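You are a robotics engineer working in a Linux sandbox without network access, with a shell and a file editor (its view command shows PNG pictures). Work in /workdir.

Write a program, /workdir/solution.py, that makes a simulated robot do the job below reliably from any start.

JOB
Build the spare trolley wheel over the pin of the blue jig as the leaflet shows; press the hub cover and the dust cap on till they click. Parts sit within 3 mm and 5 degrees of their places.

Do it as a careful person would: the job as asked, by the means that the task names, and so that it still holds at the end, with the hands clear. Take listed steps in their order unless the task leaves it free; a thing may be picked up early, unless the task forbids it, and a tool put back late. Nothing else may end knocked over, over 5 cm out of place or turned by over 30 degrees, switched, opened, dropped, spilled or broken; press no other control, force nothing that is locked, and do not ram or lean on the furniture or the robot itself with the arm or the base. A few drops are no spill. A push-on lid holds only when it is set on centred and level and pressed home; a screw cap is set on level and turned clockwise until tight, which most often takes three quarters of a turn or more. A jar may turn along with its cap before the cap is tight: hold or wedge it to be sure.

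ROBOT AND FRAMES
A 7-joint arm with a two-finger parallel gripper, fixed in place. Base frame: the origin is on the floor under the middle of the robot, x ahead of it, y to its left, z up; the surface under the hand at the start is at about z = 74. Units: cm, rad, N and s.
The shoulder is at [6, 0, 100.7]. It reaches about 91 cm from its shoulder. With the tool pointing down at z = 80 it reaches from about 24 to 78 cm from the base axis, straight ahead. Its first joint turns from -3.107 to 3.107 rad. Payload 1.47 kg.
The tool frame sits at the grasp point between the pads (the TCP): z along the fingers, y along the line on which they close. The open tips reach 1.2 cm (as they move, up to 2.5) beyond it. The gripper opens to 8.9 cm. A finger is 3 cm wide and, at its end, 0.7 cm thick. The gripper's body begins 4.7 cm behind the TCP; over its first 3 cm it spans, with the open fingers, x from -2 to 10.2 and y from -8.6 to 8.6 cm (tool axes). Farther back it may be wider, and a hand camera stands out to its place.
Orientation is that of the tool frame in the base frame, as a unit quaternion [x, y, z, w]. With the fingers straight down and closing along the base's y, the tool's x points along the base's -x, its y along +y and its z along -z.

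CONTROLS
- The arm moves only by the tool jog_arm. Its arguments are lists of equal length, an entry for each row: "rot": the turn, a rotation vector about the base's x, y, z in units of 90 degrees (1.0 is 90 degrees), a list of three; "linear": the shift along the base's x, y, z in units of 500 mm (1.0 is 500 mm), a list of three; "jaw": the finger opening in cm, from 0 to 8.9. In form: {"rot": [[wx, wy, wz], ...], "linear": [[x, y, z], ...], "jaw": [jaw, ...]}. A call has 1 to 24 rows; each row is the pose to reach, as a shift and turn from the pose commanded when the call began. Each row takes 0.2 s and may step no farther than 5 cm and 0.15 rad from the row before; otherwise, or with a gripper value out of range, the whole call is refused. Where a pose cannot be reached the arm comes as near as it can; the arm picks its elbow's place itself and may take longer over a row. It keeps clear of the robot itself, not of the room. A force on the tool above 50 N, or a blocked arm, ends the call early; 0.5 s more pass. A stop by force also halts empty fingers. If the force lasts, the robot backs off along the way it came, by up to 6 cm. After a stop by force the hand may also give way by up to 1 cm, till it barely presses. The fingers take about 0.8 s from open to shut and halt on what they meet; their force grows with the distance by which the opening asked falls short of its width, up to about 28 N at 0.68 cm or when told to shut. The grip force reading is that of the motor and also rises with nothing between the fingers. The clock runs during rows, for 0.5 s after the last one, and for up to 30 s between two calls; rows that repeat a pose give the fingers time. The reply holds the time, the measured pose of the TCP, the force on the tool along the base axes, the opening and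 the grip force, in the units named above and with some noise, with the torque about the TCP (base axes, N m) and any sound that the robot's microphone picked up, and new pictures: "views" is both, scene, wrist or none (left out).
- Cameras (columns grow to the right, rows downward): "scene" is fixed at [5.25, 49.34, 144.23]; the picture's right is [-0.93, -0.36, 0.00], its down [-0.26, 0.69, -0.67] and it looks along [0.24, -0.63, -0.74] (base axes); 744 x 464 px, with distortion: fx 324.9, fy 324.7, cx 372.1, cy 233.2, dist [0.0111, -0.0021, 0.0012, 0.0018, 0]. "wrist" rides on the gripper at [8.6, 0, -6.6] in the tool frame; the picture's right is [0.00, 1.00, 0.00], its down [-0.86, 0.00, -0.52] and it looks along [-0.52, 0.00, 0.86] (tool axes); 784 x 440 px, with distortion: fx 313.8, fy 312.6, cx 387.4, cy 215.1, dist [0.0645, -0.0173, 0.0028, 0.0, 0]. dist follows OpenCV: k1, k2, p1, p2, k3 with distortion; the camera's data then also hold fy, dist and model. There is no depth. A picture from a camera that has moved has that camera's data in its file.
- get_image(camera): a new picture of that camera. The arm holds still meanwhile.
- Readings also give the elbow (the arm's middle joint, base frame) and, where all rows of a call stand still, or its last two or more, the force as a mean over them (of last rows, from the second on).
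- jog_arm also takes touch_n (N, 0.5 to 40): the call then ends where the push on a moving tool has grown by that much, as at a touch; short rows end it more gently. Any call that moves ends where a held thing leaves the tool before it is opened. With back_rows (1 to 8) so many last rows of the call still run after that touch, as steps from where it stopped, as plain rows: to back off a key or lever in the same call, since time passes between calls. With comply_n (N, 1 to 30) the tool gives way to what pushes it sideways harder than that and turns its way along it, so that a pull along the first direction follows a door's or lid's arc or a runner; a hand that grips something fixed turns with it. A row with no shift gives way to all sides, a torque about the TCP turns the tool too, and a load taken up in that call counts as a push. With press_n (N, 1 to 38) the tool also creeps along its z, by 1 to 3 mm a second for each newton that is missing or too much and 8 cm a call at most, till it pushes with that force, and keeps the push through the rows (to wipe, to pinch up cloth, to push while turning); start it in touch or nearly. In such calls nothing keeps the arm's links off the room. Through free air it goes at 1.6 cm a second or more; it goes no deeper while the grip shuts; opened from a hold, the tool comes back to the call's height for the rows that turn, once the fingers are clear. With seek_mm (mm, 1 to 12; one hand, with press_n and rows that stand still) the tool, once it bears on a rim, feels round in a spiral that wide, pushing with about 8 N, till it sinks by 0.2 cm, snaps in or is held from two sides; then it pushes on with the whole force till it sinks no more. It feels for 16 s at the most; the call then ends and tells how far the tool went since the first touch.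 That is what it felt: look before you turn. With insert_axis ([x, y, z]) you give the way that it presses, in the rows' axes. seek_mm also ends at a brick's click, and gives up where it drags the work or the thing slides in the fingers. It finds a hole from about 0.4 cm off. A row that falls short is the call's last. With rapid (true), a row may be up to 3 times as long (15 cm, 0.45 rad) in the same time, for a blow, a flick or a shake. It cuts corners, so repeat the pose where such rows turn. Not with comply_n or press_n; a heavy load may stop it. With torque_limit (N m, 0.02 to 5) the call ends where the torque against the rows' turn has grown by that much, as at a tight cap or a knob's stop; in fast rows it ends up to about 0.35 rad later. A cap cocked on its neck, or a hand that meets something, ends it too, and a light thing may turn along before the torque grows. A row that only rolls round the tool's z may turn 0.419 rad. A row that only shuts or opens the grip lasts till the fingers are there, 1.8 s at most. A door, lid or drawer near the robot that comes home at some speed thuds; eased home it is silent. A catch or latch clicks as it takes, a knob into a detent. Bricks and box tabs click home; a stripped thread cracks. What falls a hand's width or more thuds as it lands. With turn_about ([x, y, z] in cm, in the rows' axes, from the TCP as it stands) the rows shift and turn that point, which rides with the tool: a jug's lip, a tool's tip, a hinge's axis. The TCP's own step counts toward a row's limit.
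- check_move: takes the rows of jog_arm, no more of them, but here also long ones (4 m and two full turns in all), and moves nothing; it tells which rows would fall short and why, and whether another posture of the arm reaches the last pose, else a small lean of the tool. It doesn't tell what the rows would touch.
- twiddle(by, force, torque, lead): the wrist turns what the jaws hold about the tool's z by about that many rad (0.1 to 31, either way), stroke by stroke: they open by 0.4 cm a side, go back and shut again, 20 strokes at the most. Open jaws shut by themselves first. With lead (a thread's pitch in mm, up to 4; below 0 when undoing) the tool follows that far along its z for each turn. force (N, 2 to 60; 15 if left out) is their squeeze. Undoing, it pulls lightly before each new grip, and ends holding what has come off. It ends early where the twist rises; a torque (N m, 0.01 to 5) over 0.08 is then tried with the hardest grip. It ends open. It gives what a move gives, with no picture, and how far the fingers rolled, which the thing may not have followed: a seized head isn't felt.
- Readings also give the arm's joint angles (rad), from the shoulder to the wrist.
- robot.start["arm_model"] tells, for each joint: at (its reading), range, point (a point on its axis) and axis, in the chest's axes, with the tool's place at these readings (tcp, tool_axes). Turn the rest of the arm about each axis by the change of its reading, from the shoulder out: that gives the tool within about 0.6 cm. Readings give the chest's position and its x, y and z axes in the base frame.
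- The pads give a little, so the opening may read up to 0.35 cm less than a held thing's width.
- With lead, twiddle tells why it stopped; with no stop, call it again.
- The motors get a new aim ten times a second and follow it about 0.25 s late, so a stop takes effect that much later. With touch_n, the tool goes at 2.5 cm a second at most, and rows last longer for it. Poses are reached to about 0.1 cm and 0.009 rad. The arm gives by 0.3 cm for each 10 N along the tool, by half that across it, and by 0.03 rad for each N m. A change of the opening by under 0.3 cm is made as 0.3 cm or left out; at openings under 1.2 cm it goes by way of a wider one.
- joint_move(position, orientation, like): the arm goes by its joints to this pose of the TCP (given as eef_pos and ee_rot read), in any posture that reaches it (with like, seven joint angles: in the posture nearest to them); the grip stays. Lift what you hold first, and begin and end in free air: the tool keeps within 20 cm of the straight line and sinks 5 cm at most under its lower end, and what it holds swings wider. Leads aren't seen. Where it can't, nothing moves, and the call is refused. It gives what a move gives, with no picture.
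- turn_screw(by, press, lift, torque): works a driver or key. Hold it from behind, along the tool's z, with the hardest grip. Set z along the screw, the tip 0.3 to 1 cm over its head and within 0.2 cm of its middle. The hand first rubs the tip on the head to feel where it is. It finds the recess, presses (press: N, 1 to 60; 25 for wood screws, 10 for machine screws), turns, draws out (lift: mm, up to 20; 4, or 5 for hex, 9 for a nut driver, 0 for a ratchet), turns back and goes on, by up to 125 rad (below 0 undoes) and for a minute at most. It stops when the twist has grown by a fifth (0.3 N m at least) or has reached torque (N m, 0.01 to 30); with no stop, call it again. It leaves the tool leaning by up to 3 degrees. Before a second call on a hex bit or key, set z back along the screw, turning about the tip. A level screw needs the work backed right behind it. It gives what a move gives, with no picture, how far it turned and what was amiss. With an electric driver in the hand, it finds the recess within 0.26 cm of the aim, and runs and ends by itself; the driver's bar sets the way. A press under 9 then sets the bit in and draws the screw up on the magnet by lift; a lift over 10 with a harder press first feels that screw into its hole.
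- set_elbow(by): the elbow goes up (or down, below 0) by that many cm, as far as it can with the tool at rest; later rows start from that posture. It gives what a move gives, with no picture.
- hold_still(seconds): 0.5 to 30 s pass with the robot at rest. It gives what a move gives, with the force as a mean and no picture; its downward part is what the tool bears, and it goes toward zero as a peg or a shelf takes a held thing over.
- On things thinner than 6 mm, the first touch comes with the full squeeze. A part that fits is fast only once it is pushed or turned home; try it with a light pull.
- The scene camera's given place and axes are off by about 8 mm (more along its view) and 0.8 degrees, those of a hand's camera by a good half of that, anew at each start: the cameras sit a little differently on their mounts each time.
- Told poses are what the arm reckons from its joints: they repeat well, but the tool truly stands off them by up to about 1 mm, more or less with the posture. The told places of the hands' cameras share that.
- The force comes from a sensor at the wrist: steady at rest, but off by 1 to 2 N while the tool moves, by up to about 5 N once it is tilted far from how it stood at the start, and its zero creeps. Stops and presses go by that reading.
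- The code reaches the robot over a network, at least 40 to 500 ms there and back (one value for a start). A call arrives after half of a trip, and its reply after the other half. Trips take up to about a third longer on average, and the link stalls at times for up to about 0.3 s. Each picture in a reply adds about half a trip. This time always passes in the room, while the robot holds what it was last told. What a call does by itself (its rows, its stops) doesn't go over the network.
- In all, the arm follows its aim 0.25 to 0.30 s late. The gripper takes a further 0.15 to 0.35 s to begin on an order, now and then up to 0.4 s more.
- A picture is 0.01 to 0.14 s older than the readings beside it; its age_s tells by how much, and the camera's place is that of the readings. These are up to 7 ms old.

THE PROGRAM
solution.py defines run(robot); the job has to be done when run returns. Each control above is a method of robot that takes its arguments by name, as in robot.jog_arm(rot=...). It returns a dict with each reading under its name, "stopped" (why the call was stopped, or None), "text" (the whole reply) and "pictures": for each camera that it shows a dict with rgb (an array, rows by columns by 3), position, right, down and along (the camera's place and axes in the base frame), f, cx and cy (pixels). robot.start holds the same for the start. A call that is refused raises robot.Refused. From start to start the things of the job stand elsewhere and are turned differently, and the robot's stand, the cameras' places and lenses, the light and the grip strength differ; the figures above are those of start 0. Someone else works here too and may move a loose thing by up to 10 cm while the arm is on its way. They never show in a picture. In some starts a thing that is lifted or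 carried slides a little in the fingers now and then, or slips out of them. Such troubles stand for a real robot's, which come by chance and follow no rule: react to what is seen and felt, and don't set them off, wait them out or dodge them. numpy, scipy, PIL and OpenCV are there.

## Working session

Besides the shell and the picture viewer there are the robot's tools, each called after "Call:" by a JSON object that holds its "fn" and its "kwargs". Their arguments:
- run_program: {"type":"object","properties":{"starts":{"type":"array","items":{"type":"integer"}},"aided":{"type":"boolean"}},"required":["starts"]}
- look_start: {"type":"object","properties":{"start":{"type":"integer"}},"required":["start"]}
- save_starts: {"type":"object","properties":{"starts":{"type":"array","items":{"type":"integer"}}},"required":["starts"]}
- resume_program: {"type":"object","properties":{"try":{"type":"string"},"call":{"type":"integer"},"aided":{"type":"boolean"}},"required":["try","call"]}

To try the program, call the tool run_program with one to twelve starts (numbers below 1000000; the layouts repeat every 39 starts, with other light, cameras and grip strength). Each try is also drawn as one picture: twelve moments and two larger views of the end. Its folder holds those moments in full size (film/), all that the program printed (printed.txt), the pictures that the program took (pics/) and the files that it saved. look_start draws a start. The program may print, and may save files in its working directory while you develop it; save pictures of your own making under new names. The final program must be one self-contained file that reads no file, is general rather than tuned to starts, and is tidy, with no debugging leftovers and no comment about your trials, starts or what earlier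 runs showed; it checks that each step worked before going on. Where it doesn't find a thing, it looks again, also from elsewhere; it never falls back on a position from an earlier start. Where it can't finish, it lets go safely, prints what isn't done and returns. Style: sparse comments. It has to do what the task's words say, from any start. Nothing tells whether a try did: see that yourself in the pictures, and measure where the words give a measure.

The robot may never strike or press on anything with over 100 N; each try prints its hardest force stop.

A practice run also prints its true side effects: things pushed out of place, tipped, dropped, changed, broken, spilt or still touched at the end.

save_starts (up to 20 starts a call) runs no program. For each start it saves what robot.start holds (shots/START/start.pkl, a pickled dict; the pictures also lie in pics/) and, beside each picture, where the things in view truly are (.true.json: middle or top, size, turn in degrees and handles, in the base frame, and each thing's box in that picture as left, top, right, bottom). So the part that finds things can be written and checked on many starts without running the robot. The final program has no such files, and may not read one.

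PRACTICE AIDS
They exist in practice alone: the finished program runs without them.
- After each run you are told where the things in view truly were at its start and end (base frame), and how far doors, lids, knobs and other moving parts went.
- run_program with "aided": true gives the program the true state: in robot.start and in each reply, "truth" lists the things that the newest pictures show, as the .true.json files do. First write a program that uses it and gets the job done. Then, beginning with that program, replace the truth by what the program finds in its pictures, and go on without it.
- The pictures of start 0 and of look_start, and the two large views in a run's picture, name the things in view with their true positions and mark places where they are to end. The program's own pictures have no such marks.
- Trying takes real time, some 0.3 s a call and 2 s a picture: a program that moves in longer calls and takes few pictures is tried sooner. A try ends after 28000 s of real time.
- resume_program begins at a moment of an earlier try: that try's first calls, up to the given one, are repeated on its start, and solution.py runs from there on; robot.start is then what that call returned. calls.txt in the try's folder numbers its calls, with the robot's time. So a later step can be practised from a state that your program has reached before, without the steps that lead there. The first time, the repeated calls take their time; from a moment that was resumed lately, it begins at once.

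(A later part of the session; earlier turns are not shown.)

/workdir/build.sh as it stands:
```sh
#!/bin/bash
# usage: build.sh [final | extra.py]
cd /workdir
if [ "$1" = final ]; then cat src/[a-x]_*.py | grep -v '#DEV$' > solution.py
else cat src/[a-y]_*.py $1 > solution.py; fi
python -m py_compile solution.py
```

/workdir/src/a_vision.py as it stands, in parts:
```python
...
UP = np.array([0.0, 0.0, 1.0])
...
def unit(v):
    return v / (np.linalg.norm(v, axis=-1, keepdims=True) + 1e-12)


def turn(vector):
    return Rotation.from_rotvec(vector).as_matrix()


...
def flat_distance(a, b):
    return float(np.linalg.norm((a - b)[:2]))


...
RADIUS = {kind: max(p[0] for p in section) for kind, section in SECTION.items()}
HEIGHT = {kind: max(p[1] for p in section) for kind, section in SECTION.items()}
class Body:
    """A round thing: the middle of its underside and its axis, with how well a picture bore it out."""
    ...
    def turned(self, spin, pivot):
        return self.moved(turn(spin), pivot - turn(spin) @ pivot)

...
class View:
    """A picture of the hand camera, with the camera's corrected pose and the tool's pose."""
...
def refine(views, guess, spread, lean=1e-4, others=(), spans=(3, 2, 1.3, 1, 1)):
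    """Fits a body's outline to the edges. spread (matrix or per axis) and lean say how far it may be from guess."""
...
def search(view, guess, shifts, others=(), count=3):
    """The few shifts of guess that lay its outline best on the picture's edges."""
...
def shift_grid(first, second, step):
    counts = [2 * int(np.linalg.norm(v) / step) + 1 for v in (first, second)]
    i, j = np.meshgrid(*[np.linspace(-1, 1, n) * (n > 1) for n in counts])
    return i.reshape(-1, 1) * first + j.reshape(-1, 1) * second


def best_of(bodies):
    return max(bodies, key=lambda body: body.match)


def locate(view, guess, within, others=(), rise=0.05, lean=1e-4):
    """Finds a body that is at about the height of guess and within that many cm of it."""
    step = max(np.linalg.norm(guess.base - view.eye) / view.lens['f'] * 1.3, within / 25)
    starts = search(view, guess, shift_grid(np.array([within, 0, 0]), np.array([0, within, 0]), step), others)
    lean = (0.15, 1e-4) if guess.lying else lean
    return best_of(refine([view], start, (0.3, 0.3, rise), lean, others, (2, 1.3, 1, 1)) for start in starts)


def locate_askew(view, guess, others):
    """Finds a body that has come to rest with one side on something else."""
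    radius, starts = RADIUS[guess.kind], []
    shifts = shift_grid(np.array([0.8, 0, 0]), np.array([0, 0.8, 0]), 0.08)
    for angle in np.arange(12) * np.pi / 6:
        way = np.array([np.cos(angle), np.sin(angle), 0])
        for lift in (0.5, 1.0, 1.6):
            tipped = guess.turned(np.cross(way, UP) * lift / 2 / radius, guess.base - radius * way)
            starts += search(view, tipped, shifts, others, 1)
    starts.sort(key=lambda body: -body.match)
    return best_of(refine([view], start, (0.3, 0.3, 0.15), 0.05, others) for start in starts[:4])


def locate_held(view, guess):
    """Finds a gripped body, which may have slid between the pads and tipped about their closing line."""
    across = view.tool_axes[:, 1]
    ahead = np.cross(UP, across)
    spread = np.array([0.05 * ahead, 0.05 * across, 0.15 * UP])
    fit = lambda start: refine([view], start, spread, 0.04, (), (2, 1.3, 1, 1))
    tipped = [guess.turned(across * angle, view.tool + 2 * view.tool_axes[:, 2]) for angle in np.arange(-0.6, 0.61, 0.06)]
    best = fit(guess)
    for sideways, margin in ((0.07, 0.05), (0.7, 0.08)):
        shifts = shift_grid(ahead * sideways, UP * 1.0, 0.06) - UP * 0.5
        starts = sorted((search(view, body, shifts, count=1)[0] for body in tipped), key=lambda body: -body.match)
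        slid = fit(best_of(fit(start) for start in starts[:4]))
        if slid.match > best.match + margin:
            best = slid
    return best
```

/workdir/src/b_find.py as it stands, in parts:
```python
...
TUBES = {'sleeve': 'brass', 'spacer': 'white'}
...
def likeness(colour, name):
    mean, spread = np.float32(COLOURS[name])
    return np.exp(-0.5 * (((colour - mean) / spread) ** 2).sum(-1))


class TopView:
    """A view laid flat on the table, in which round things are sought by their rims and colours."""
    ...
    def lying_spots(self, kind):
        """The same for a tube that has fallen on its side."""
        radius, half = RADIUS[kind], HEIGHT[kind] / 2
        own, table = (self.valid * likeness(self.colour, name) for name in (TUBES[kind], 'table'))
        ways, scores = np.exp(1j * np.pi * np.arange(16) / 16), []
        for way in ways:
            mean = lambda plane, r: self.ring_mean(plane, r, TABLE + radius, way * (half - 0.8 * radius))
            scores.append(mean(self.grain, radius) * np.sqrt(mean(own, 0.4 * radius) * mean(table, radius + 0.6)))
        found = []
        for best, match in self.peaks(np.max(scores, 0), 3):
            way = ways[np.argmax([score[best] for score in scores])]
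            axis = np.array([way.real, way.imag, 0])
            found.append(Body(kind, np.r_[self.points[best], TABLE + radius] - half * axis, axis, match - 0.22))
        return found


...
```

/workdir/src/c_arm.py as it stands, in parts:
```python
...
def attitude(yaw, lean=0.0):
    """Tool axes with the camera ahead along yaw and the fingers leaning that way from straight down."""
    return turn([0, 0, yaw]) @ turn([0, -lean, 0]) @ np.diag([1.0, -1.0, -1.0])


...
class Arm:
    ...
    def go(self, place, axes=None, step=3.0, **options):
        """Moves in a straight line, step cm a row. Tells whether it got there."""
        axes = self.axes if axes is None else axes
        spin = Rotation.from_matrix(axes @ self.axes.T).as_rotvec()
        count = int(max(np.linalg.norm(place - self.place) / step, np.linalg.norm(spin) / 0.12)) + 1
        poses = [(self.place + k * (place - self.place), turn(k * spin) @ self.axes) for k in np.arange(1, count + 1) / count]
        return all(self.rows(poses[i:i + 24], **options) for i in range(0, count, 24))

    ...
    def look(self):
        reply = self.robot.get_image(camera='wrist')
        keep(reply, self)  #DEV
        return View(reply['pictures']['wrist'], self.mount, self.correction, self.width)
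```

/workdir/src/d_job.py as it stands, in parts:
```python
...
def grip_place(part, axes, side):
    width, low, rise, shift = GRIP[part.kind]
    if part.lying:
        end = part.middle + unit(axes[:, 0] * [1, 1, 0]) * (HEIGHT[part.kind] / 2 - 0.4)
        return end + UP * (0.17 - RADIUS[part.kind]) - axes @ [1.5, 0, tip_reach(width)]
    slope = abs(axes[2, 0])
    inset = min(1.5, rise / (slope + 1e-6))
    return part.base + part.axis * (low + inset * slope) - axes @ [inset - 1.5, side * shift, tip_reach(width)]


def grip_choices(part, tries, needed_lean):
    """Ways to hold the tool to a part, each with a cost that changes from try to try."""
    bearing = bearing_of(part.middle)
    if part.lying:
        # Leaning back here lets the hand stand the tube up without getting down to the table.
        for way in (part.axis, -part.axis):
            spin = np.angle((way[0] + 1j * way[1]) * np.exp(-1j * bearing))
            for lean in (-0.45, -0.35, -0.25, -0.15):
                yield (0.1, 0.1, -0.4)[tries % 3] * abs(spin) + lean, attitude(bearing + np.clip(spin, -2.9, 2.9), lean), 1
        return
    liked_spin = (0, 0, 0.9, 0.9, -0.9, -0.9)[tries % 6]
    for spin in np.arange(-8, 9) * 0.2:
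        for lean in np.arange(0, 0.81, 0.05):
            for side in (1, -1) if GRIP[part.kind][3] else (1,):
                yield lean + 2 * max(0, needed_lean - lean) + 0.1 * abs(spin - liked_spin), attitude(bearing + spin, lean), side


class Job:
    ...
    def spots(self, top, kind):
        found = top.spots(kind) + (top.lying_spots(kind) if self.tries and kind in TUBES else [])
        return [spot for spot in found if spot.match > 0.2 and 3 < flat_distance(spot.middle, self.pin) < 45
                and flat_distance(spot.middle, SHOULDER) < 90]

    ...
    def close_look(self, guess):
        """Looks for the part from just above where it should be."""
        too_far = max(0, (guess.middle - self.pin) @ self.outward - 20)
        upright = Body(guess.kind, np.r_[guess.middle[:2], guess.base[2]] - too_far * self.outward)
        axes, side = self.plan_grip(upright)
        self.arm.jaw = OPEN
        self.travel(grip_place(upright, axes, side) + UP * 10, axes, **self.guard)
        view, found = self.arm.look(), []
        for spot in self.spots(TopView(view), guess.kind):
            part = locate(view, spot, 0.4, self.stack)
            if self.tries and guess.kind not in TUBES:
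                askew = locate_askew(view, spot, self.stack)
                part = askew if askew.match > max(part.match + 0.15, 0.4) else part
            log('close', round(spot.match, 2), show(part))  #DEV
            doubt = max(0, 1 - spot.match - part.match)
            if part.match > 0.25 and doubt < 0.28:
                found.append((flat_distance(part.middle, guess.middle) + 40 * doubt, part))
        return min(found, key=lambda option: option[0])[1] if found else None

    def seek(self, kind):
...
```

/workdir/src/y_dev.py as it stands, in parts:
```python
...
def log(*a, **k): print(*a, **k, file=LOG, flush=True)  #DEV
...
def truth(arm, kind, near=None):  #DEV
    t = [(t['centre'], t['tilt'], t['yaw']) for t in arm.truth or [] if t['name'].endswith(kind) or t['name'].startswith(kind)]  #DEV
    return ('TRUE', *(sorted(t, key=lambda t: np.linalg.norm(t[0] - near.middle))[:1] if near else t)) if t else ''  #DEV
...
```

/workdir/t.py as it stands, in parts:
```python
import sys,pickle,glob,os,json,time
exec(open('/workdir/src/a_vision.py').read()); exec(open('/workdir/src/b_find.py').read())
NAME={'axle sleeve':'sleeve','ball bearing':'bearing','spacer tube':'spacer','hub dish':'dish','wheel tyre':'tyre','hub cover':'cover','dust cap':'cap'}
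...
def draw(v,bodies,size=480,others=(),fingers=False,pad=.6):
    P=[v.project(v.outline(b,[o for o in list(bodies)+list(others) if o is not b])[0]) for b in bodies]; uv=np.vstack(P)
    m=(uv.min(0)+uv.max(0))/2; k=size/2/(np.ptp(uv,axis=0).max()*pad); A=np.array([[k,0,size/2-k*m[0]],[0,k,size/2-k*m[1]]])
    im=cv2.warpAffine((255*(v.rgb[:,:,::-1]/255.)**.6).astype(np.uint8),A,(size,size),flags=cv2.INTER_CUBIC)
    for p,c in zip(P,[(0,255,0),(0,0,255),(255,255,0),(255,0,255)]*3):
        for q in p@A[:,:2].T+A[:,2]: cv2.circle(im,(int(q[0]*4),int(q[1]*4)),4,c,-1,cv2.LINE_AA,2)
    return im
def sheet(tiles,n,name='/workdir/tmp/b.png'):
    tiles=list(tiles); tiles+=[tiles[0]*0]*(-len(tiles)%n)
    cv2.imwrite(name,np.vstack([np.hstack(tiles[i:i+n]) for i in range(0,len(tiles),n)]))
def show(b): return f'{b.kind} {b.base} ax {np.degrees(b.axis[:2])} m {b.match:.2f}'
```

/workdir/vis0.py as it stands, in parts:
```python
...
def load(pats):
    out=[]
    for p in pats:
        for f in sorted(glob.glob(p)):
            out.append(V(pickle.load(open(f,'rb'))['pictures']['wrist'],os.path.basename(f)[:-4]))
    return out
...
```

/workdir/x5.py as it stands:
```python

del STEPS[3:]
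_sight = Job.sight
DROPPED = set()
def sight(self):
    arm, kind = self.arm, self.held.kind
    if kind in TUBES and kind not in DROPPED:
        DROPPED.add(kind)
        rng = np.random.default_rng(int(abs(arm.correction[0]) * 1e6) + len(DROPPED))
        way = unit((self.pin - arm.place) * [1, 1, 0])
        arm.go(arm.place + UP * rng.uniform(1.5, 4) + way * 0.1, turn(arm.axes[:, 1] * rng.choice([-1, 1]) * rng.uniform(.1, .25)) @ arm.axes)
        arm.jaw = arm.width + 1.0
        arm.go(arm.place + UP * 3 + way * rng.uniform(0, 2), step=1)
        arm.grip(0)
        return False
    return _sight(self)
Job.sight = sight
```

```bash
cd /workdir && python - <<'E'
p='src/a_vision.py'; s=open(p).read()
s=s.replace('''    radius, starts = RADIUS[guess.kind], []
    shifts = shift_grid(np.array([0.8, 0, 0]), np.array([0, 0.8, 0]), 0.08)
    for angle in np.arange(12) * np.pi / 6:
        way = np.array([np.cos(angle), np.sin(angle), 0])
        for lift in (0.5, 1.0, 1.6):
            tipped = guess.turned(np.cross(way, UP) * lift / 2 / radius, guess.base - radius * way)
            starts += search(view, tipped, shifts, others, 1)
    starts.sort(key=lambda body: -body.match)
''','''    shifts = shift_grid(np.array([0.8, 0, 0]), np.array([0, 0.8, 0]), 0.08)
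    if guess.lying:
        tipped = [guess.turned(np.cross(way, UP) * 0.29, guess.middle - HEIGHT[guess.kind] / 2 * way).turned(UP * spin, guess.middle)
                  for way in (guess.axis, -guess.axis) for spin in np.arange(-4, 5) * 0.06]
    else:
        radius, ways = RADIUS[guess.kind], [turn(UP * k * np.pi / 6)[0] for k in range(12)]
        tipped = [guess.turned(np.cross(way, UP) * lift / 2 / radius, guess.base - radius * way) for way in ways for lift in (0.5, 1, 1.6)]
    starts = sorted((search(view, body, shifts, others, 1)[0] for body in tipped), key=lambda body: -body.match)
''')
open(p,'w').write(s)
E
./build.sh; cat t.py | head -60
```

```text
import sys,pickle,glob,os,json,time
exec(open('/workdir/src/a_vision.py').read()); exec(open('/workdir/src/b_find.py').read())
NAME={'axle sleeve':'sleeve','ball bearing':'bearing','spacer tube':'spacer','hub dish':'dish','wheel tyre':'tyre','hub cover':'cover','dust cap':'cap'}
np.set_printoptions(precision=3,suppress=True,linewidth=200)
a=np.radians(31.15)
MOUNT=(np.array([[0,1,0],[-np.cos(a),0,-np.sin(a)],[-np.sin(a),0,np.cos(a)]]).T,np.array([8.62,.04,-6.635]))
CAL0=np.load('/workdir/cal0.npy')
def L(f,cal=CAL0):
    d=pickle.load(open(f,'rb')); return View(d['pictures']['wrist'],MOUNT,cal,d['state']['width'])
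def draw(v,bodies,size=480,others=(),fingers=False,pad=.6):
    P=[v.project(v.outline(b,[o for o in list(bodies)+list(others) if o is not b])[0]) for b in bodies]; uv=np.vstack(P)
    m=(uv.min(0)+uv.max(0))/2; k=size/2/(np.ptp(uv,axis=0).max()*pad); A=np.array([[k,0,size/2-k*m[0]],[0,k,size/2-k*m[1]]])
    im=cv2.warpAffine((255*(v.rgb[:,:,::-1]/255.)**.6).astype(np.uint8),A,(size,size),flags=cv2.INTER_CUBIC)
    for p,c in zip(P,[(0,255,0),(0,0,255),(255,255,0),(255,0,255)]*3):
        for q in p@A[:,:2].T+A[:,2]: cv2.circle(im,(int(q[0]*4),int(q[1]*4)),4,c,-1,cv2.LINE_AA,2)
    return im
def sheet(tiles,n,name='/workdir/tmp/b.png'):
    tiles=list(tiles); tiles+=[tiles[0]*0]*(-len(tiles)%n)
    cv2.imwrite(name,np.vstack([np.hstack(tiles[i:i+n]) for i in range(0,len(tiles),n)]))
def show(b): return f'{b.kind} {b.base} ax {np.degrees(b.axis[:2])} m {b.match:.2f}'
```

```bash
cd /workdir && cat > e16.py <<'E'
exec(open('t.py').read())
def V(f):
    d=pickle.load(open(f,'rb')); return View(d['pictures']['wrist'],d['mount'],d['cal'],d['state']['width']),d
tiles=[]
for run in sys.argv[1:]:
    n=0
    for f in sorted(glob.glob(f'runs/{run}/v*.pkl'))[13:]:
        v,d=V(f)
        if v.tool[2]>92 or d['state']['width']<8: continue
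        T=[t for t in d.get('truth') or [] if t['name'] in('axle sleeve','spacer tube') and 60<t['tilt']<120]
        for t in T:
            kind=NAME[t['name']]
            sp=[s for s in TopView(v).lying_spots(kind) if flat_distance(s.middle,np.array(t['centre']))<2.5]
            if not sp: print(run,f[-8:],'no spot',t['centre'],t['tilt']); continue
            a=locate(v,sp[0],0.4); b=locate_askew(v,sp[0],[])
            print(run,f[-8:],kind,t['centre'],t['tilt'],'spot %.2f'%sp[0].match,'| flat',a.middle-t['centre'],'%.2f'%a.match,'| askew',b.middle-t['centre'],'%.0f %.2f'%(np.degrees(b.tilt),b.match))
            if n<1: tiles.append(draw(v,[b],320))
            n+=1
        if n>2: break
sheet(tiles,4)
E
python e16.py 023_start147 023_start152 022_start142 023_start146 023_start151 023_start153 023_start154 023_start150 022_start148
```

```text
023_start147 v013.pkl sleeve [76.1, 6.5, 75.2] 105 spot 0.36 | flat [-0.185  0.306 -0.603] 0.77 | askew [-0.028  0.14   0.095] 107 0.80
023_start147 v017.pkl sleeve [76.0, 6.6, 75.2] 105 spot 0.15 | flat [-0.036  0.033 -0.6  ] 0.35 | askew [-0.09   0.242  0.094] 107 0.75
023_start147 v021.pkl sleeve [76.0, 6.6, 75.2] 105 spot 0.27 | flat [-0.249  0.208 -0.603] 0.75 | askew [-0.09   0.096  0.073] 106 0.69
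023_start152 v013.pkl sleeve [60.9, 0.4, 75.3] 108 spot 0.27 | flat [-0.799  0.263 -0.701] 0.49 | askew [ 0.088  0.044 -0.008] 107 0.60
023_start152 v017.pkl sleeve [60.9, 0.4, 75.3] 108 spot 0.21 | flat [ 0.016  0.24  -0.703] 0.39 | askew [0.05  0.08  0.007] 106 0.51
023_start152 v021.pkl sleeve [60.9, 0.4, 75.3] 108 spot 0.23 | flat [-0.394  0.357 -0.701] 0.49 | askew [0.111 0.021 0.001] 107 0.69
022_start142 v013.pkl sleeve [72.8, -3.4, 75.2] 106 spot 0.16 | flat [ 0.019  0.115 -0.6  ] 0.56 | askew [0.09  0.009 0.151] 107 0.74
022_start142 v016.pkl sleeve [72.8, -3.4, 75.2] 106 spot 0.03 | flat [ 0.156  0.11  -0.598] 0.55 | askew [0.046 0.072 0.073] 107 0.76
022_start142 v020.pkl sleeve [72.8, -3.4, 75.2] 106 spot 0.04 | flat [ 0.137  0.089 -0.599] 0.52 | askew [0.047 0.057 0.054] 107 0.73
023_start146 v013.pkl sleeve [67.2, 12.2, 75.2] 106 spot 0.30 | flat [ 0.148  0.077 -0.599] 0.55 | askew [0.169 0.019 0.125] 107 0.73
023_start146 v019.pkl sleeve [59.7, 21.4, 74.6] 90 spot 0.26 | flat [-0.052  0.055 -0.001] 0.30 | askew [0.79  0.199 0.684] 74 0.45
023_start146 v023.pkl sleeve [59.7, 21.4, 74.6] 90 spot 0.32 | flat [-0.212  0.209  0.001] 0.58 | askew [ 0.165 -0.014  0.674] 74 0.66
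023_start151 v013.pkl sleeve [78.7, 2.6, 74.6] 90 spot 0.46 | flat [ 0.043  0.019 -0.001] 0.37 | askew [ 0.219 -0.123  0.653] 73 0.62
023_start151 v024.pkl spacer [80.1, 18.7, 74.9] 90 spot 0.31 | flat [ 0.318 -0.044 -0.002] 0.60 | askew [ 0.022 -0.014  0.31 ] 105 0.61
023_start153 v013.pkl sleeve [68.3, 21.3, 74.6] 90 spot 0.42 | flat [ 0.077 -0.124 -0.005] 0.65 | askew [ 0.32  -0.586  0.736] 108 0.44
023_start153 v024.pkl no spot [51.3, 24.2, 74.9] 90
023_start153 v027.pkl spacer [51.3, 24.2, 74.9] 90 spot 0.36 | flat [ 0.035 -0.088 -0.005] 0.53 | askew [ 0.014 -0.189  0.365] 105 0.45
023_start153 v031.pkl spacer [51.3, 24.2, 74.9] 90 spot 0.35 | flat [ 0.054 -0.099 -0.002] 0.51 | askew [ 0.004 -0.213  0.361] 106 0.45
023_start154 v023.pkl spacer [68.0, 11.6, 74.9] 90 spot 0.31 | flat [-0.028  0.214 -0.002] 0.34 | askew [0.271 0.114 0.364] 74 0.56
023_start154 v026.pkl spacer [68.0, 11.6, 74.9] 90 spot 0.30 | flat [0.066 0.128 0.001] 0.63 | askew [0.009 0.158 0.32 ] 107 0.57
023_start150 v013.pkl no spot [79.1, 12.4, 74.6] 90
023_start150 v016.pkl sleeve [79.1, 12.4, 74.6] 90 spot 0.27 | flat [ 0.067 -0.003  0.   ] 0.45 | askew [0.305 0.183 0.71 ] 107 0.58
023_start150 v019.pkl sleeve [79.1, 12.4, 74.6] 90 spot 0.30 | flat [ 0.2    0.065 -0.001] 0.39 | askew [ 0.748 -0.073  0.735] 107 0.45
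023_start150 v023.pkl sleeve [79.1, 12.4, 74.6] 90 spot 0.29 | flat [ 0.203  0.074 -0.001] 0.39 | askew [ 0.355 -0.191  0.691] 74 0.51
022_start148 v013.pkl sleeve [75.5, 15.3, 74.6] 90 spot 0.03 | flat [-0.254 -0.244  0.002] 0.34 | askew [-0.085 -0.078  0.719] 74 0.51
022_start148 v016.pkl sleeve [75.5, 15.3, 74.6] 90 spot 0.29 | flat [-0.015  0.073  0.002] 0.81 | askew [0.046 0.129 0.667] 107 0.74
022_start148 v020.pkl sleeve [75.5, 15.3, 74.6] 90 spot 0.37 | flat [ 0.036 -0.01  -0.003] 0.79 | askew [ 0.077 -0.047  0.614] 73 0.66
```

```bash
cd /workdir && cp src_v2/a_vision.py /tmp/old_vis.py; python - <<'E'
p='src/a_vision.py'; s=open(p).read()
a=s.index("def locate_askew"); b=s.index("def locate_held")
s=s[:a]+'''def locate_askew(view, guess, others):
    """Finds a body that has come to rest with one side on something else."""
    radius, starts = RADIUS[guess.kind], []
    shifts = shift_grid(np.array([0.8, 0, 0]), np.array([0, 0.8, 0]), 0.08)
    for angle in np.arange(12) * np.pi / 6:
        way = np.array([np.cos(angle), np.sin(angle), 0])
        for lift in (0.5, 1.0, 1.6):
            tipped = guess.turned(np.cross(way, UP) * lift / 2 / radius, guess.base - radius * way)
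            starts += search(view, tipped, shifts, others, 1)
    starts.sort(key=lambda body: -body.match)
    return best_of(refine([view], start, (0.3, 0.3, 0.15), 0.05, others) for start in starts[:4])


def locate_fallen(views, guess, others):
    """Finds a lying tube from two views; either end, or both, may rest on something."""
    ends, starts = [guess.base, 2 * guess.middle - guess.base], []
    rays = [(views[0].eye - end) / (views[0].eye - end)[2] for end in ends]
    for lifts in ((0, 0), (0, 1.4), (1.4, 0), (1.2, 1.2)):
        first, second = (end + lift * ray for end, lift, ray in zip(ends, lifts, rays))
        axis = unit(second - first)
        body = Body(guess.kind, (first + second - axis * HEIGHT[guess.kind]) / 2, axis)
        starts += search(views[1], body, shift_grid(np.array([0.4, 0, 0]), np.array([0, 0.4, 0]), 0.06), others, 2)
    return best_of(refine(views, start, (0.3, 0.3, 0.1), 0.1, others, (4, 3, 2, 1.3, 1, 1)) for start in starts)


'''+s[b:]
open(p,'w').write(s)
E
cat > e16.py <<'E'
exec(open('t.py').read())
def V(f):
    d=pickle.load(open(f,'rb')); return View(d['pictures']['wrist'],d['mount'],d['cal'],d['state']['width']),d
tiles=[]
for run in sys.argv[1:]:
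    n=0; F=sorted(glob.glob(f'runs/{run}/v*.pkl'))[13:]
    for f,g in zip(F,F[1:]):
        v,d=V(f); w,e=V(g)
        if v.tool[2]>92 or d['state']['width']<8 or w.tool[2]>88 or w.opening>5: continue
        T=[t for t in d.get('truth') or [] if t['name'] in('axle sleeve','spacer tube') and 60<t['tilt']<120]
        for t in T:
            kind=NAME[t['name']]
            sp=[s for s in TopView(v).lying_spots(kind) if flat_distance(s.middle,np.array(t['centre']))<2.5]
            if not sp: print(run,f[-8:],'no spot',t['centre'],t['tilt']); continue
            a=locate(v,sp[0],0.4); b=locate_fallen([v,w],a,[])
            print(run,f[-8:],kind,t['centre'],t['tilt'],'spot %.2f'%sp[0].match,'| flat',a.middle-t['centre'],'%.2f'%a.match,'| two',b.middle-t['centre'],'%.0f %.2f'%(np.degrees(b.tilt),b.match))
            n+=1
        if n>2: break
E
python e16.py 023_start147 023_start152 022_start142 023_start146 023_start151 023_start153 023_start154 023_start150 022_start148 022_start147 022_start146
```

```text
023_start147 v013.pkl sleeve [76.1, 6.5, 75.2] 105 spot 0.36 | flat [-0.185  0.306 -0.603] 0.77 | two [-0.062  0.146 -0.007] 106 0.65
023_start147 v021.pkl sleeve [76.0, 6.6, 75.2] 105 spot 0.27 | flat [-0.249  0.208 -0.603] 0.75 | two [-0.083  0.109  0.055] 106 0.58
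023_start147 v025.pkl sleeve [76.0, 6.6, 75.2] 105 spot 0.24 | flat [-0.187  0.281 -0.6  ] 0.62 | two [-0.138  0.09  -0.017] 106 0.55
023_start152 v013.pkl sleeve [60.9, 0.4, 75.3] 108 spot 0.27 | flat [-0.799  0.263 -0.701] 0.49 | two [-0.23   0.163 -0.146] 108 0.59
023_start152 v021.pkl sleeve [60.9, 0.4, 75.3] 108 spot 0.23 | flat [-0.394  0.357 -0.701] 0.49 | two [0.121 0.014 0.033] 107 0.63
023_start152 v025.pkl sleeve [60.9, 0.4, 75.3] 108 spot 0.28 | flat [ 0.047 -0.049 -0.7  ] 0.57 | two [ 0.092  0.047 -0.013] 107 0.70
023_start146 v013.pkl sleeve [67.2, 12.2, 75.2] 106 spot 0.30 | flat [ 0.148  0.077 -0.599] 0.55 | two [0.102 0.013 0.008] 106 0.60
023_start146 v019.pkl sleeve [59.7, 21.4, 74.6] 90 spot 0.26 | flat [-0.052  0.055 -0.001] 0.30 | two [ 0.045  0.279 -0.023] 92 0.37
023_start146 v023.pkl sleeve [59.7, 21.4, 74.6] 90 spot 0.32 | flat [-0.212  0.209  0.001] 0.58 | two [-0.028  0.111 -0.054] 88 0.70
023_start151 v013.pkl sleeve [78.7, 2.6, 74.6] 90 spot 0.46 | flat [ 0.043  0.019 -0.001] 0.37 | two [0.089 0.021 0.044] 89 0.63
023_start151 v024.pkl spacer [80.1, 18.7, 74.9] 90 spot 0.31 | flat [ 0.318 -0.044 -0.002] 0.60 | two [ 0.223 -0.041 -0.018] 88 0.54
023_start153 v013.pkl sleeve [68.3, 21.3, 74.6] 90 spot 0.42 | flat [ 0.077 -0.124 -0.005] 0.65 | two [ 0.005 -0.124 -0.007] 89 0.68
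023_start153 v027.pkl spacer [51.3, 24.2, 74.9] 90 spot 0.36 | flat [ 0.035 -0.088 -0.005] 0.53 | two [ 0.057 -0.12   0.019] 91 0.55
023_start153 v031.pkl spacer [51.3, 24.2, 74.9] 90 spot 0.35 | flat [ 0.054 -0.099 -0.002] 0.51 | two [ 0.087 -0.103  0.038] 91 0.55
023_start154 v026.pkl spacer [68.0, 11.6, 74.9] 90 spot 0.30 | flat [0.066 0.128 0.001] 0.63 | two [ 0.034  0.094 -0.007] 90 0.58
022_start148 v016.pkl sleeve [75.5, 15.3, 74.6] 90 spot 0.29 | flat [-0.015  0.073  0.002] 0.81 | two [-0.026  0.056 -0.001] 89 0.74
022_start148 v020.pkl sleeve [75.5, 15.3, 74.6] 90 spot 0.37 | flat [ 0.036 -0.01  -0.003] 0.79 | two [-0.032  0.008 -0.041] 89 0.58
022_start148 v046.pkl spacer [76.6, 9.3, 74.9] 90 spot 0.28 | flat [0.043 0.047 0.002] 0.52 | two [ 0.056  0.093 -0.116] 86 0.49
022_start147 v027.pkl spacer [72.9, 19.7, 74.9] 90 spot 0.31 | flat [-0.112  0.09  -0.003] 0.56 | two [-0.17   0.062 -0.04 ] 95 0.69
022_start146 v013.pkl sleeve [62.2, 15.8, 74.6] 90 spot 0.41 | flat [ 0.125  0.103 -0.005] 0.83 | two [ 0.156  0.056 -0.045] 88 0.55
022_start146 v024.pkl spacer [70.5, 5.6, 74.9] 90 spot 0.34 | flat [ 0.036  0.019 -0.002] 0.75 | two [0.262 0.03  0.681] 62 0.16
022_start146 v028.pkl spacer [74.5, 10.5, 74.9] 90 spot 0.25 | flat [0.082 0.051 0.002] 0.61 | two [ 0.109 -0.013  0.   ] 90 0.63
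```

```bash
cd /workdir && python - <<'E'
p='src/d_job.py'; s=open(p).read()
s=s.replace("""        end = part.middle + unit(axes[:, 0] * [1, 1, 0]) * (HEIGHT[part.kind] / 2 - 0.4)
""","""        end = part.middle + part.axis * np.sign(part.axis[:2] @ axes[:2, 0]) * (HEIGHT[part.kind] / 2 - 0.4)
""")
s=s.replace("""                yield (0.1, 0.1, -0.4)[tries % 3] * abs(spin) + lean, attitude(bearing + np.clip(spin, -2.9, 2.9), lean), 1
""","""                cost = lean + 3 * way[2] + (0.1, 0.1, -0.2)[tries % 3] * abs(spin)
                yield cost, attitude(bearing + np.clip(spin, -2.9, 2.9), lean), 1
""")
s=s.replace("""        return min(found, key=lambda option: option[0])[1] if found else None
""","""        part = min(found, key=lambda option: option[0])[1] if found else None
        if part and part.lying:
            self.arm.go(self.arm.place + axes[:, 1] * 8 * (-1) ** self.tries, **self.guard)
            part = locate_fallen([view, self.arm.look()], part, self.stack)
            log('fallen', show(part), part.middle, round(np.degrees(part.tilt)), truth(self.arm, part.kind, part))  #DEV
        return part
""")
s=s.replace("spot.match > 0.2 and 3 < flat_distance(spot.middle, self.pin) < 45","spot.match > 0.2 and (1 if spot.lying else 3) < flat_distance(spot.middle, self.pin) < 45")
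open(p,'w').write(s)
p='src/b_find.py'; s=open(p).read()
s=s.replace("""        own, table = (self.valid * likeness(self.colour, name) for name in (TUBES[kind], 'table'))
""","""        own, *grounds = (self.valid * likeness(self.colour, name) for name in (TUBES[kind], 'table', 'blue', 'wood'))
""").replace("mean(table, radius + 0.6)","mean(np.max(grounds, 0), radius + 0.6)")
open(p,'w').write(s)
E
cat > e17.py <<'E'
exec(open('t.py').read())
def V(f):
    d=pickle.load(open(f,'rb')); return View(d['pictures']['wrist'],d['mount'],d['cal'],d['state']['width']),d
for run in sys.argv[1:]:
    n=0; F=sorted(glob.glob(f'runs/{run}/v*.pkl'))[13:]
    for f in F:
        v,d=V(f)
        if d['state']['width']<8 and v.tool[2]<100: continue
        T=[t for t in d.get('truth') or [] if t['name'] in('axle sleeve','spacer tube') and 60<t['tilt']<120]
        for t in T:
            kind=NAME[t['name']]
            S=TopView(v).lying_spots(kind)
            print(run,f[-8:],kind,t['centre'],t['tilt'],'z%.0f'%v.tool[2],[('*' if flat_distance(s.middle,np.array(t['centre']))<2.5 else '')+'%.2f'%s.match for s in S]); n+=1
        if n>4: break
E
python e17.py 023_start148 023_start152 022_start142 023_start153 023_start154 022_start147
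```

```text
023_start148 v013.pkl sleeve [66.4, -2.3, 75.3] 107 z89 ['*0.44', '-0.03', '-0.04']
023_start148 v015.pkl sleeve [56.9, 6.6, 75.8] 90 z87 ['*0.22', '-0.03', '-0.03']
023_start148 v016.pkl sleeve [56.9, 6.6, 75.8] 90 z90 ['*0.33', '-0.02', '-0.03']
023_start148 v017.pkl sleeve [56.9, 6.6, 75.8] 90 z105 ['*0.23', '0.01', '0.01']
023_start148 v018.pkl sleeve [56.9, 6.6, 75.8] 90 z105 ['-0.04', '-0.04', '-0.05']
023_start152 v013.pkl sleeve [60.9, 0.4, 75.3] 108 z89 ['*0.35', '-0.02', '*-0.05']
023_start152 v015.pkl sleeve [60.9, 0.4, 75.3] 108 z105 ['*0.28', '0.03', '-0.02']
023_start152 v016.pkl sleeve [60.9, 0.4, 75.3] 108 z105 ['*0.26', '-0.03', '-0.04']
023_start152 v017.pkl sleeve [60.9, 0.4, 75.3] 108 z90 ['*0.32', '-0.02', '-0.06']
023_start152 v018.pkl sleeve [60.9, 0.4, 75.3] 108 z105 ['*0.35', '-0.03', '-0.04']
022_start142 v013.pkl sleeve [72.8, -3.4, 75.2] 106 z89 ['*0.23', '-0.04', '-0.08']
022_start142 v014.pkl sleeve [72.8, -3.4, 75.2] 106 z105 ['*0.31', '-0.00', '-0.03']
022_start142 v015.pkl sleeve [72.8, -3.4, 75.2] 106 z105 ['*0.28', '-0.02', '-0.03']
022_start142 v016.pkl sleeve [72.8, -3.4, 75.2] 106 z90 ['*0.08', '-0.06', '*-0.06']
022_start142 v017.pkl sleeve [72.8, -3.4, 75.2] 106 z105 ['*0.32', '-0.03', '-0.04']
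023_start153 v013.pkl sleeve [68.3, 21.3, 74.6] 90 z89 ['*0.42', '0.03', '-0.06']
023_start153 v024.pkl spacer [51.3, 24.2, 74.9] 90 z87 ['-0.01', '-0.03', '-0.04']
023_start153 v025.pkl spacer [51.3, 24.2, 74.9] 90 z105 ['0.10', '0.10', '0.09']
023_start153 v026.pkl spacer [51.3, 24.2, 74.9] 90 z105 ['*0.44', '0.07', '0.06']
023_start153 v027.pkl spacer [51.3, 24.2, 74.9] 90 z88 ['*0.36', '0.03', '-0.02']
023_start154 v023.pkl spacer [68.0, 11.6, 74.9] 90 z87 ['*0.31', '0.06', '0.06']
023_start154 v024.pkl spacer [68.0, 11.6, 74.9] 90 z105 ['*0.50', '0.07', '0.07']
023_start154 v025.pkl spacer [68.0, 11.6, 74.9] 90 z105 ['*0.46', '0.07', '0.04']
023_start154 v026.pkl spacer [68.0, 11.6, 74.9] 90 z88 ['*0.30', '0.03', '0.02']
022_start147 v027.pkl spacer [72.9, 19.7, 74.9] 90 z87 ['*0.31', '0.15', '0.05']
```

```bash
cd /workdir && ./build.sh x5.py
```

```text
(no output)
```

Call:
{"fn": "run_program", "kwargs": {"starts": [142,147,148,152,155,156], "aided": true}}

```text
start 142: the program ran to its end; ended at 375 s after 191 calls; force stops 0; side effects: none; picture: runs/024_start142/film.png
truly, at the start (base frame, cm): axle sleeve middle [68.7, -5.3, 77.7], turned -70.0 degrees; ball bearing middle [51.0, 6.8, 74.5], turned -81.0 degrees; spacer tube middle [44.7, 2.8, 75.3], turned 171.0 degrees; hub dish middle [57.6, 27.2, 75.5], turned 42.0 degrees; wheel tyre middle [39.0, 23.9, 75.2], turned 18.0 degrees; ball bearing middle [56.8, -14.1, 74.5], turned -60.0 degrees; hub cover middle [55.6, -4.7, 75.3], turned 173.0 degrees; dust cap middle [40.9, 10.5, 74.6], turned 53.0 degrees; retaining ring middle [48.0, 43.3, 74.6], turned 90.0 degrees; retaining ring middle [55.2, 43.0, 74.6], turned 90.0 degrees; retaining ring middle [47.5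, 50.5, 74.6], turned 90.0 degrees; retaining ring middle [54.8, 50.3, 74.6], turned 90.0 degrees; thumb nut middle [62.2, 43.2, 74.8], turned 90.0 degrees
truly, at the end (base frame, cm): axle sleeve middle [55.5, 11.1, 77.8], turned 62.0 degrees; ball bearing middle [55.5, 11.1, 75.7], turned -38.0 degrees; spacer tube middle [55.5, 11.1, 77.5], turned 31.0 degrees; hub dish middle [57.6, 27.2, 75.5], turned 42.0 degrees; wheel tyre middle [39.0, 23.9, 75.2], turned 18.0 degrees; ball bearing middle [56.8, -14.1, 74.5], turned -60.0 degrees; hub cover middle [55.6, -4.7, 75.3], turned 173.0 degrees; dust cap middle [40.9, 10.5, 74.6], turned 53.0 degrees; peg block middle [68.7, -5.3, 75.3], turned -70.0 degrees; wheel leaflet middle [86.3, 14.7, 87.3], turned -93.0 degrees; retaining ring middle [55.2, 43.0, 74.6], turned 90.0 degrees; thumb nut middle [62.2, 43.2, 74.8], turned 90.0 degrees; retaining ring middle [48.0, 43.3, 74.6], turned 90.0 degrees; cable carton middle [44.5, -20.8, 74.8], turned -93.0 degrees; thumb nut middle [69.0, 42.8, 74.8], turned 90.0 degrees
truly, parts that move: flat brown box left back ear turns from 90 (shut) to 0 (open) degrees: 0 at the start, 0 to 0 on the way, 0 at the end; flat brown box left side turns from 90 (shut) to 0 (open) degrees: 0 at the start, 0 to 0 on the way, 0 at the end; flat brown box left lid wing turns from 90 (shut) to 0 (open) degrees: 0 at the start, 0 to 0 on the way, 0 at the end; flat brown box lid turns from 90 (shut) to 0 (open) degrees: -0 at the start, -0 to -0 on the way, -0 at the end; flat brown box lid flap turns from 90 (shut) to 0 (open) degrees: 0 at the start, 0 to 0 on the way, 0 at the end; flat brown box left front ear turns from 90 (shut) to 0 (open) degrees: -0 at the start, -0 to -0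 on the way, -0 at the end; flat brown box back wall turns from 90 (shut) to 0 (open) degrees: -0 at the start, -0 to -0 on the way, -0 at the end
The wheel is built.

start 147: the program ran to its end; ended at 303 s after 114 calls; force stops 0; side effects: none; picture: runs/024_start147/film.png
truly, at the start (base frame, cm): axle sleeve middle [75.9, 2.1, 77.7], turned -91.0 degrees; ball bearing middle [66.8, 21.4, 74.5], turned -3.0 degrees; spacer tube middle [76.0, 20.6, 75.3], turned -5.0 degrees; hub dish middle [74.6, 31.9, 75.5], turned -94.0 degrees; wheel tyre middle [52.8, 24.4, 75.2], turned -17.0 degrees; ball bearing middle [67.7, 1.3, 74.5], turned -72.0 degrees; hub cover middle [51.9, 0.2, 75.3], turned -24.0 degrees; dust cap middle [63.5, -13.9, 74.6], turned 65.0 degrees; ink carton middle [36.0, -20.6, 74.9], turned -86.0 degrees; cable carton middle [49.5, -20.8, 74.8], turned -93.0 degrees; flat brown box left side middle [42.8, -28.8, 74.1], turned to 0.0 degrees (shut 90.0, open 0.0); flat brown box left front ear middle [33.6, -28.8, 74.1], turned to -0.0 degrees (shut 90.0, open 0.0); flat brown box left back ear middle [52.0, -28.8, 74.1], turned to 0.0 degrees (shut 90.0, open 0.0)
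truly, at the end (base frame, cm): axle sleeve middle [69.7, 20.4, 74.6], turned -53.0 degrees; ball bearing middle [67.4, 21.5, 74.5], turned -3.0 degrees; spacer tube middle [76.0, 20.6, 75.3], turned -5.0 degrees; hub dish middle [74.6, 31.9, 75.5], turned -94.0 degrees; wheel tyre middle [52.8, 24.4, 75.2], turned -17.0 degrees; ball bearing middle [67.7, 1.3, 74.5], turned -72.0 degrees; hub cover middle [51.9, 0.2, 75.3], turned -24.0 degrees; dust cap middle [63.5, -13.9, 74.6], turned 65.0 degrees; wheel leaflet middle [91.7, 9.5, 87.3], turned -91.0 degrees; peg block middle [75.9, 2.1, 75.3], turned -91.0 degrees; thumb nut middle [67.2, 43.2, 74.8], turned 90.0 degrees; thumb nut middle [74.0, 42.8, 74.8], turned 90.0 degrees; retaining ring middle [60.2, 43.0, 74.6], turned 90.0 degrees; retaining ring middle [53.0, 43.3, 74.6], turned 90.0 degrees; steel ball middle [74.5, 50.3, 75.9], turned 90.0 degrees; retaining ring middle [67.0, 50.4, 74.6], turned 90.0 degrees
truly, parts that move: flat brown box left side turns from 90 (shut) to 0 (open) degrees: 0 at the start, 0 to 0 on the way, 0 at the end; flat brown box left front ear turns from 90 (shut) to 0 (open) degrees: -0 at the start, -0 to -0 on the way, -0 at the end; flat brown box left back ear turns from 90 (shut) to 0 (open) degrees: 0 at the start, 0 to 0 on the way, 0 at the end; flat brown box left lid wing turns from 90 (shut) to 0 (open) degrees: 0 at the start, 0 to 0 on the way, 0 at the end
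Not done: the sleeve could not be put on the pin; the sleeve is not fitted; the bearing is not fitted; the spacer is not fitted

start 148: the program ran to its end; ended at 244 s after 144 calls; force stops 0; side effects: none; picture: runs/024_start148/film.png
truly, at the start (base frame, cm): axle sleeve middle [66.3, -6.9, 77.7], turned -117.0 degrees; ball bearing middle [67.6, 7.8, 74.5], turned 165.0 degrees; spacer tube middle [51.6, 11.4, 75.3], turned 142.0 degrees; hub dish middle [67.4, 21.6, 75.5], turned -109.0 degrees; wheel tyre middle [52.5, 23.5, 75.2], turned -90.0 degrees; ball bearing middle [37.7, 6.6, 74.5], turned -171.0 degrees; hub cover middle [47.1, -7.3, 75.3], turned -80.0 degrees; dust cap middle [47.3, 5.0, 74.6], turned 169.0 degrees; peg block middle [66.3, -6.9, 75.3], turned -117.0 degrees; retaining ring middle [48.0, 38.3, 74.6], turned 90.0 degrees; cable carton middle [44.5, -25.8, 74.8], turned -93.0 degrees; retaining ring middle [55.2, 38.0, 74.6], turned 90.0 degrees; ink carton middle [31.0, -25.6, 74.9], turned -86.0 degrees; thumb nut middle [62.2, 38.2, 74.8], turned 90.0 degrees; wheel leaflet middle [86.7, 11.5, 87.3], turned -91.0 degrees
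truly, at the end (base frame, cm): axle sleeve middle [55.5, 6.0, 77.7], turned -61.0 degrees; ball bearing middle [55.6, 6.0, 75.7], turned -160.0 degrees; spacer tube middle [55.5, 6.0, 77.5], turned 36.0 degrees; hub dish middle [67.4, 21.6, 75.5], turned -109.0 degrees; wheel tyre middle [52.5, 23.5, 75.2], turned -90.0 degrees; ball bearing middle [37.7, 6.6, 74.5], turned -171.0 degrees; hub cover middle [47.1, -7.3, 75.3], turned -80.0 degrees; dust cap middle [47.3, 5.0, 74.6], turned 169.0 degrees; peg block middle [66.3, -6.9, 75.3], turned -117.0 degrees; wheel leaflet middle [86.7, 11.5, 87.3], turned -91.0 degrees; retaining ring middle [55.2, 38.0, 74.6], turned 90.0 degrees; thumb nut middle [62.2, 38.2, 74.8], turned 90.0 degrees; retaining ring middle [48.0, 38.3, 74.6], turned 90.0 degrees; cable carton middle [44.5, -25.8, 74.8], turned -93.0 degrees; thumb nut middle [69.0, 37.8, 74.8], turned 90.0 degrees
truly, parts that move: flat brown box left back ear turns from 90 (shut) to 0 (open) degrees: 0 at the start, 0 to 0 on the way, 0 at the end; flat brown box left lid wing turns from 90 (shut) to 0 (open) degrees: 0 at the start, 0 to 0 on the way, 0 at the end; flat brown box left side turns from 90 (shut) to 0 (open) degrees: 0 at the start, 0 to 0 on the way, 0 at the end; flat brown box left front ear turns from 90 (shut) to 0 (open) degrees: -0 at the start, -0 to -0 on the way, -0 at the end; flat brown box lid flap turns from 90 (shut) to 0 (open) degrees: 0 at the start, 0 to 0 on the way, 0 at the end
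The wheel is built.

start 152: the program ran to its end; ended at 291 s after 137 calls; force stops 0; side effects: none; picture: runs/024_start152/film.png
truly, at the start (base frame, cm): axle sleeve middle [64.7, -0.6, 77.7], turned -92.0 degrees; ball bearing middle [69.8, 17.9, 74.5], turned 123.0 degrees; spacer tube middle [67.6, 8.7, 75.3], turned -75.0 degrees; hub dish middle [39.8, 38.9, 75.5], turned -176.0 degrees; wheel tyre middle [41.0, 19.0, 75.2], turned -53.0 degrees; ball bearing middle [73.7, -9.4, 74.5], turned -163.0 degrees; hub cover middle [47.8, -1.6, 75.3], turned 99.0 degrees; dust cap middle [53.8, -14.3, 74.6], turned -90.0 degrees; flat brown box left side middle [37.8, -23.8, 74.1], turned to 0.0 degrees (shut 90.0, open 0.0); cable carton middle [44.5, -15.8, 74.8], turned -93.0 degrees; flat brown box left back ear middle [47.0, -23.8, 74.1], turned to 0.0 degrees (shut 90.0, open 0.0); ink carton middle [31.0, -15.6, 74.9], turned -86.0 degrees; flat brown box left front ear middle [28.6, -23.8, 74.1], turned to -0.0 degrees (shut 90.0, open 0.0); flat brown box middle [37.8, -36.0, 74.1], turned -90.0 degrees; flat brown box back wall middle [47.0, -36.0, 74.1], turned to -0.0 degrees (shut 90.0, open 0.0); flat brown box left lid wing middle [56.0, -24.9, 74.1], turned to 0.0 degrees (shut 90.0, open 0.0)
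truly, at the end (base frame, cm): axle sleeve middle [55.5, 16.0, 77.8], turned 68.0 degrees; ball bearing middle [55.5, 16.1, 75.7], turned 153.0 degrees; spacer tube middle [55.5, 16.0, 77.5], turned 51.0 degrees; hub dish middle [39.8, 38.9, 75.5], turned -176.0 degrees; wheel tyre middle [41.0, 19.0, 75.2], turned -53.0 degrees; ball bearing middle [73.7, -9.4, 74.5], turned -163.0 degrees; hub cover middle [47.8, -1.6, 75.3], turned 99.0 degrees; dust cap middle [53.8, -14.3, 74.6], turned -90.0 degrees; peg block middle [64.6, -0.6, 75.3], turned -92.0 degrees; wheel leaflet middle [85.3, 15.3, 87.3], turned -89.0 degrees; retaining ring middle [55.2, 48.0, 74.6], turned 90.0 degrees; thumb nut middle [62.2, 48.2, 74.8], turned 90.0 degrees; retaining ring middle [48.0, 48.3, 74.6], turned 90.0 degrees; cable carton middle [44.5, -15.8, 74.8], turned -93.0 degrees; thumb nut middle [69.0, 47.8, 74.8], turned 90.0 degrees
truly, parts that move: flat brown box left side turns from 90 (shut) to 0 (open) degrees: 0 at the start, 0 to 0 on the way, 0 at the end; flat brown box left back ear turns from 90 (shut) to 0 (open) degrees: 0 at the start, 0 to 0 on the way, 0 at the end; flat brown box left front ear turns from 90 (shut) to 0 (open) degrees: -0 at the start, -0 to -0 on the way, -0 at the end; flat brown box back wall turns from 90 (shut) to 0 (open) degrees: -0 at the start, -0 to -0 on the way, -0 at the end; flat brown box left lid wing turns from 90 (shut) to 0 (open) degrees: 0 at the start, 0 to 0 on the way, 0 at the end; flat brown box lid flap turns from 90 (shut) to 0 (open) degrees: 0 at the start, 0 to 0 on the way, 0 at the end; flat brown box lid turns from 90 (shut) to 0 (open) degrees: -0 at the start, -0 to -0 on the way, -0 at the end
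The wheel is built.

start 155: the program ran to its end; ended at 493 s after 193 calls; force stops 0; side effects: none; picture: runs/024_start155/film.png
truly, at the start (base frame, cm): axle sleeve middle [74.5, 17.1, 77.7], turned -125.0 degrees; ball bearing middle [65.2, 10.6, 74.5], turned 72.0 degrees; spacer tube middle [60.7, -0.8, 75.3], turned 146.0 degrees; hub dish middle [64.4, 33.8, 75.5], turned -11.0 degrees; wheel tyre middle [45.7, 40.4, 75.2], turned 14.0 degrees; ball bearing middle [67.6, -7.5, 74.5], turned -144.0 degrees; hub cover middle [50.3, 2.7, 75.3], turned 167.0 degrees; dust cap middle [52.6, 25.7, 74.6], turned 89.0 degrees; ink carton middle [36.0, -10.6, 74.9], turned -86.0 degrees; cable carton middle [49.5, -10.8, 74.8], turned -93.0 degrees; flat brown box left side middle [42.8, -18.8, 74.1], turned to 0.0 degrees (shut 90.0, open 0.0); flat brown box left front ear middle [33.6, -18.8, 74.1], turned to -0.0 degrees (shut 90.0, open 0.0); flat brown box left back ear middle [52.0, -18.8, 74.1], turned to 0.0 degrees (shut 90.0, open 0.0); flat brown box middle [42.8, -31.0, 74.1], turned -90.0 degrees; flat brown box left lid wing middle [61.0, -19.9, 74.1], turned to 0.0 degrees (shut 90.0, open 0.0); flat brown box front wall middle [33.7, -31.0, 74.1], turned to -0.0 degrees (shut 90.0, open 0.0)
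truly, at the end (base frame, cm): axle sleeve middle [60.5, 21.0, 77.7], turned 131.0 degrees; ball bearing middle [60.5, 21.0, 75.7], turned 83.0 degrees; spacer tube middle [52.5, -3.7, 74.9], turned 131.0 degrees; hub dish middle [64.4, 33.8, 75.5], turned -11.0 degrees; wheel tyre middle [45.7, 40.4, 75.2], turned 14.0 degrees; ball bearing middle [67.6, -7.5, 74.5], turned -144.0 degrees; hub cover middle [50.3, 3.0, 75.3], turned 167.0 degrees; dust cap middle [52.6, 25.7, 74.6], turned 89.0 degrees; peg block middle [74.5, 17.1, 75.3], turned -125.0 degrees; wheel leaflet middle [91.9, 23.1, 87.3], turned -89.0 degrees; retaining ring middle [60.2, 53.0, 74.6], turned 90.0 degrees; cable carton middle [49.5, -10.8, 74.8], turned -93.0 degrees
truly, parts that move: flat brown box left side turns from 90 (shut) to 0 (open) degrees: 0 at the start, 0 to 0 on the way, 0 at the end; flat brown box left front ear turns from 90 (shut) to 0 (open) degrees: -0 at the start, -0 to -0 on the way, -0 at the end; flat brown box left back ear turns from 90 (shut) to 0 (open) degrees: 0 at the start, 0 to 0 on the way, 0 at the end; flat brown box left lid wing turns from 90 (shut) to 0 (open) degrees: 0 at the start, 0 to 0 on the way, 0 at the end; flat brown box front wall turns from 90 (shut) to 0 (open) degrees: -0 at the start, -0 to -0 on the way, -0 at the end; flat brown box lid flap turns from 90 (shut) to 0 (open) degrees: 0 at the start, 0 to 0 on the way, 0 at the end; flat brown box lid turns from 90 (shut) to 0 (open) degrees: -0 at the start, -0 to -0 on the way, -0 at the end; flat brown box back wall turns from 90 (shut) to 0 (open) degrees: -0 at the start, -0 to -0 on the way, -0 at the end
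Not done: the spacer could not be put on the pin; the spacer is not fitted

start 156: the program ran to its end; ended at 177 s after 107 calls; force stops 0; side effects: none; picture: runs/024_start156/film.png
truly, at the start (base frame, cm): axle sleeve middle [76.4, 20.3, 77.7], turned -87.0 degrees; ball bearing middle [58.7, 31.6, 74.5], turned -143.0 degrees; spacer tube middle [42.4, 3.2, 75.3], turned 119.0 degrees; hub dish middle [74.7, 33.7, 75.5], turned -94.0 degrees; wheel tyre middle [45.8, 29.7, 75.2], turned 98.0 degrees; ball bearing middle [64.7, 29.1, 74.5], turned -161.0 degrees; hub cover middle [45.6, 12.8, 75.3], turned -167.0 degrees; dust cap middle [67.5, 10.7, 74.6], turned 67.0 degrees
truly, at the end (base frame, cm): axle sleeve middle [61.5, 21.5, 75.8], turned -132.0 degrees; ball bearing middle [58.7, 31.6, 74.5], turned -143.0 degrees; spacer tube middle [42.4, 3.2, 75.3], turned 119.0 degrees; hub dish middle [74.7, 33.7, 75.5], turned -94.0 degrees; wheel tyre middle [45.8, 29.7, 75.2], turned 98.0 degrees; ball bearing middle [64.7, 29.1, 74.5], turned -161.0 degrees; hub cover middle [45.6, 12.8, 75.3], turned -167.0 degrees; dust cap middle [67.5, 10.7, 74.6], turned 67.0 degrees; peg block middle [76.4, 20.3, 75.3], turned -87.0 degrees; wheel leaflet middle [91.4, 21.0, 87.3], turned -90.0 degrees; cable carton middle [49.5, -10.8, 74.8], turned -93.0 degrees
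truly, parts that move: flat brown box left back ear turns from 90 (shut) to 0 (open) degrees: 0 at the start, 0 to 0 on the way, 0 at the end; flat brown box left lid wing turns from 90 (shut) to 0 (open) degrees: 0 at the start, 0 to 0 on the way, 0 at the end; flat brown box left side turns from 90 (shut) to 0 (open) degrees: 0 at the start, 0 to 0 on the way, 0 at the end; flat brown box left front ear turns from 90 (shut) to 0 (open) degrees: -0 at the start, -0 to -0 on the way, -0 at the end
Not done: the sleeve is not down on its seat; the sleeve is not fitted; the bearing is not fitted; the spacer is not fitted
```

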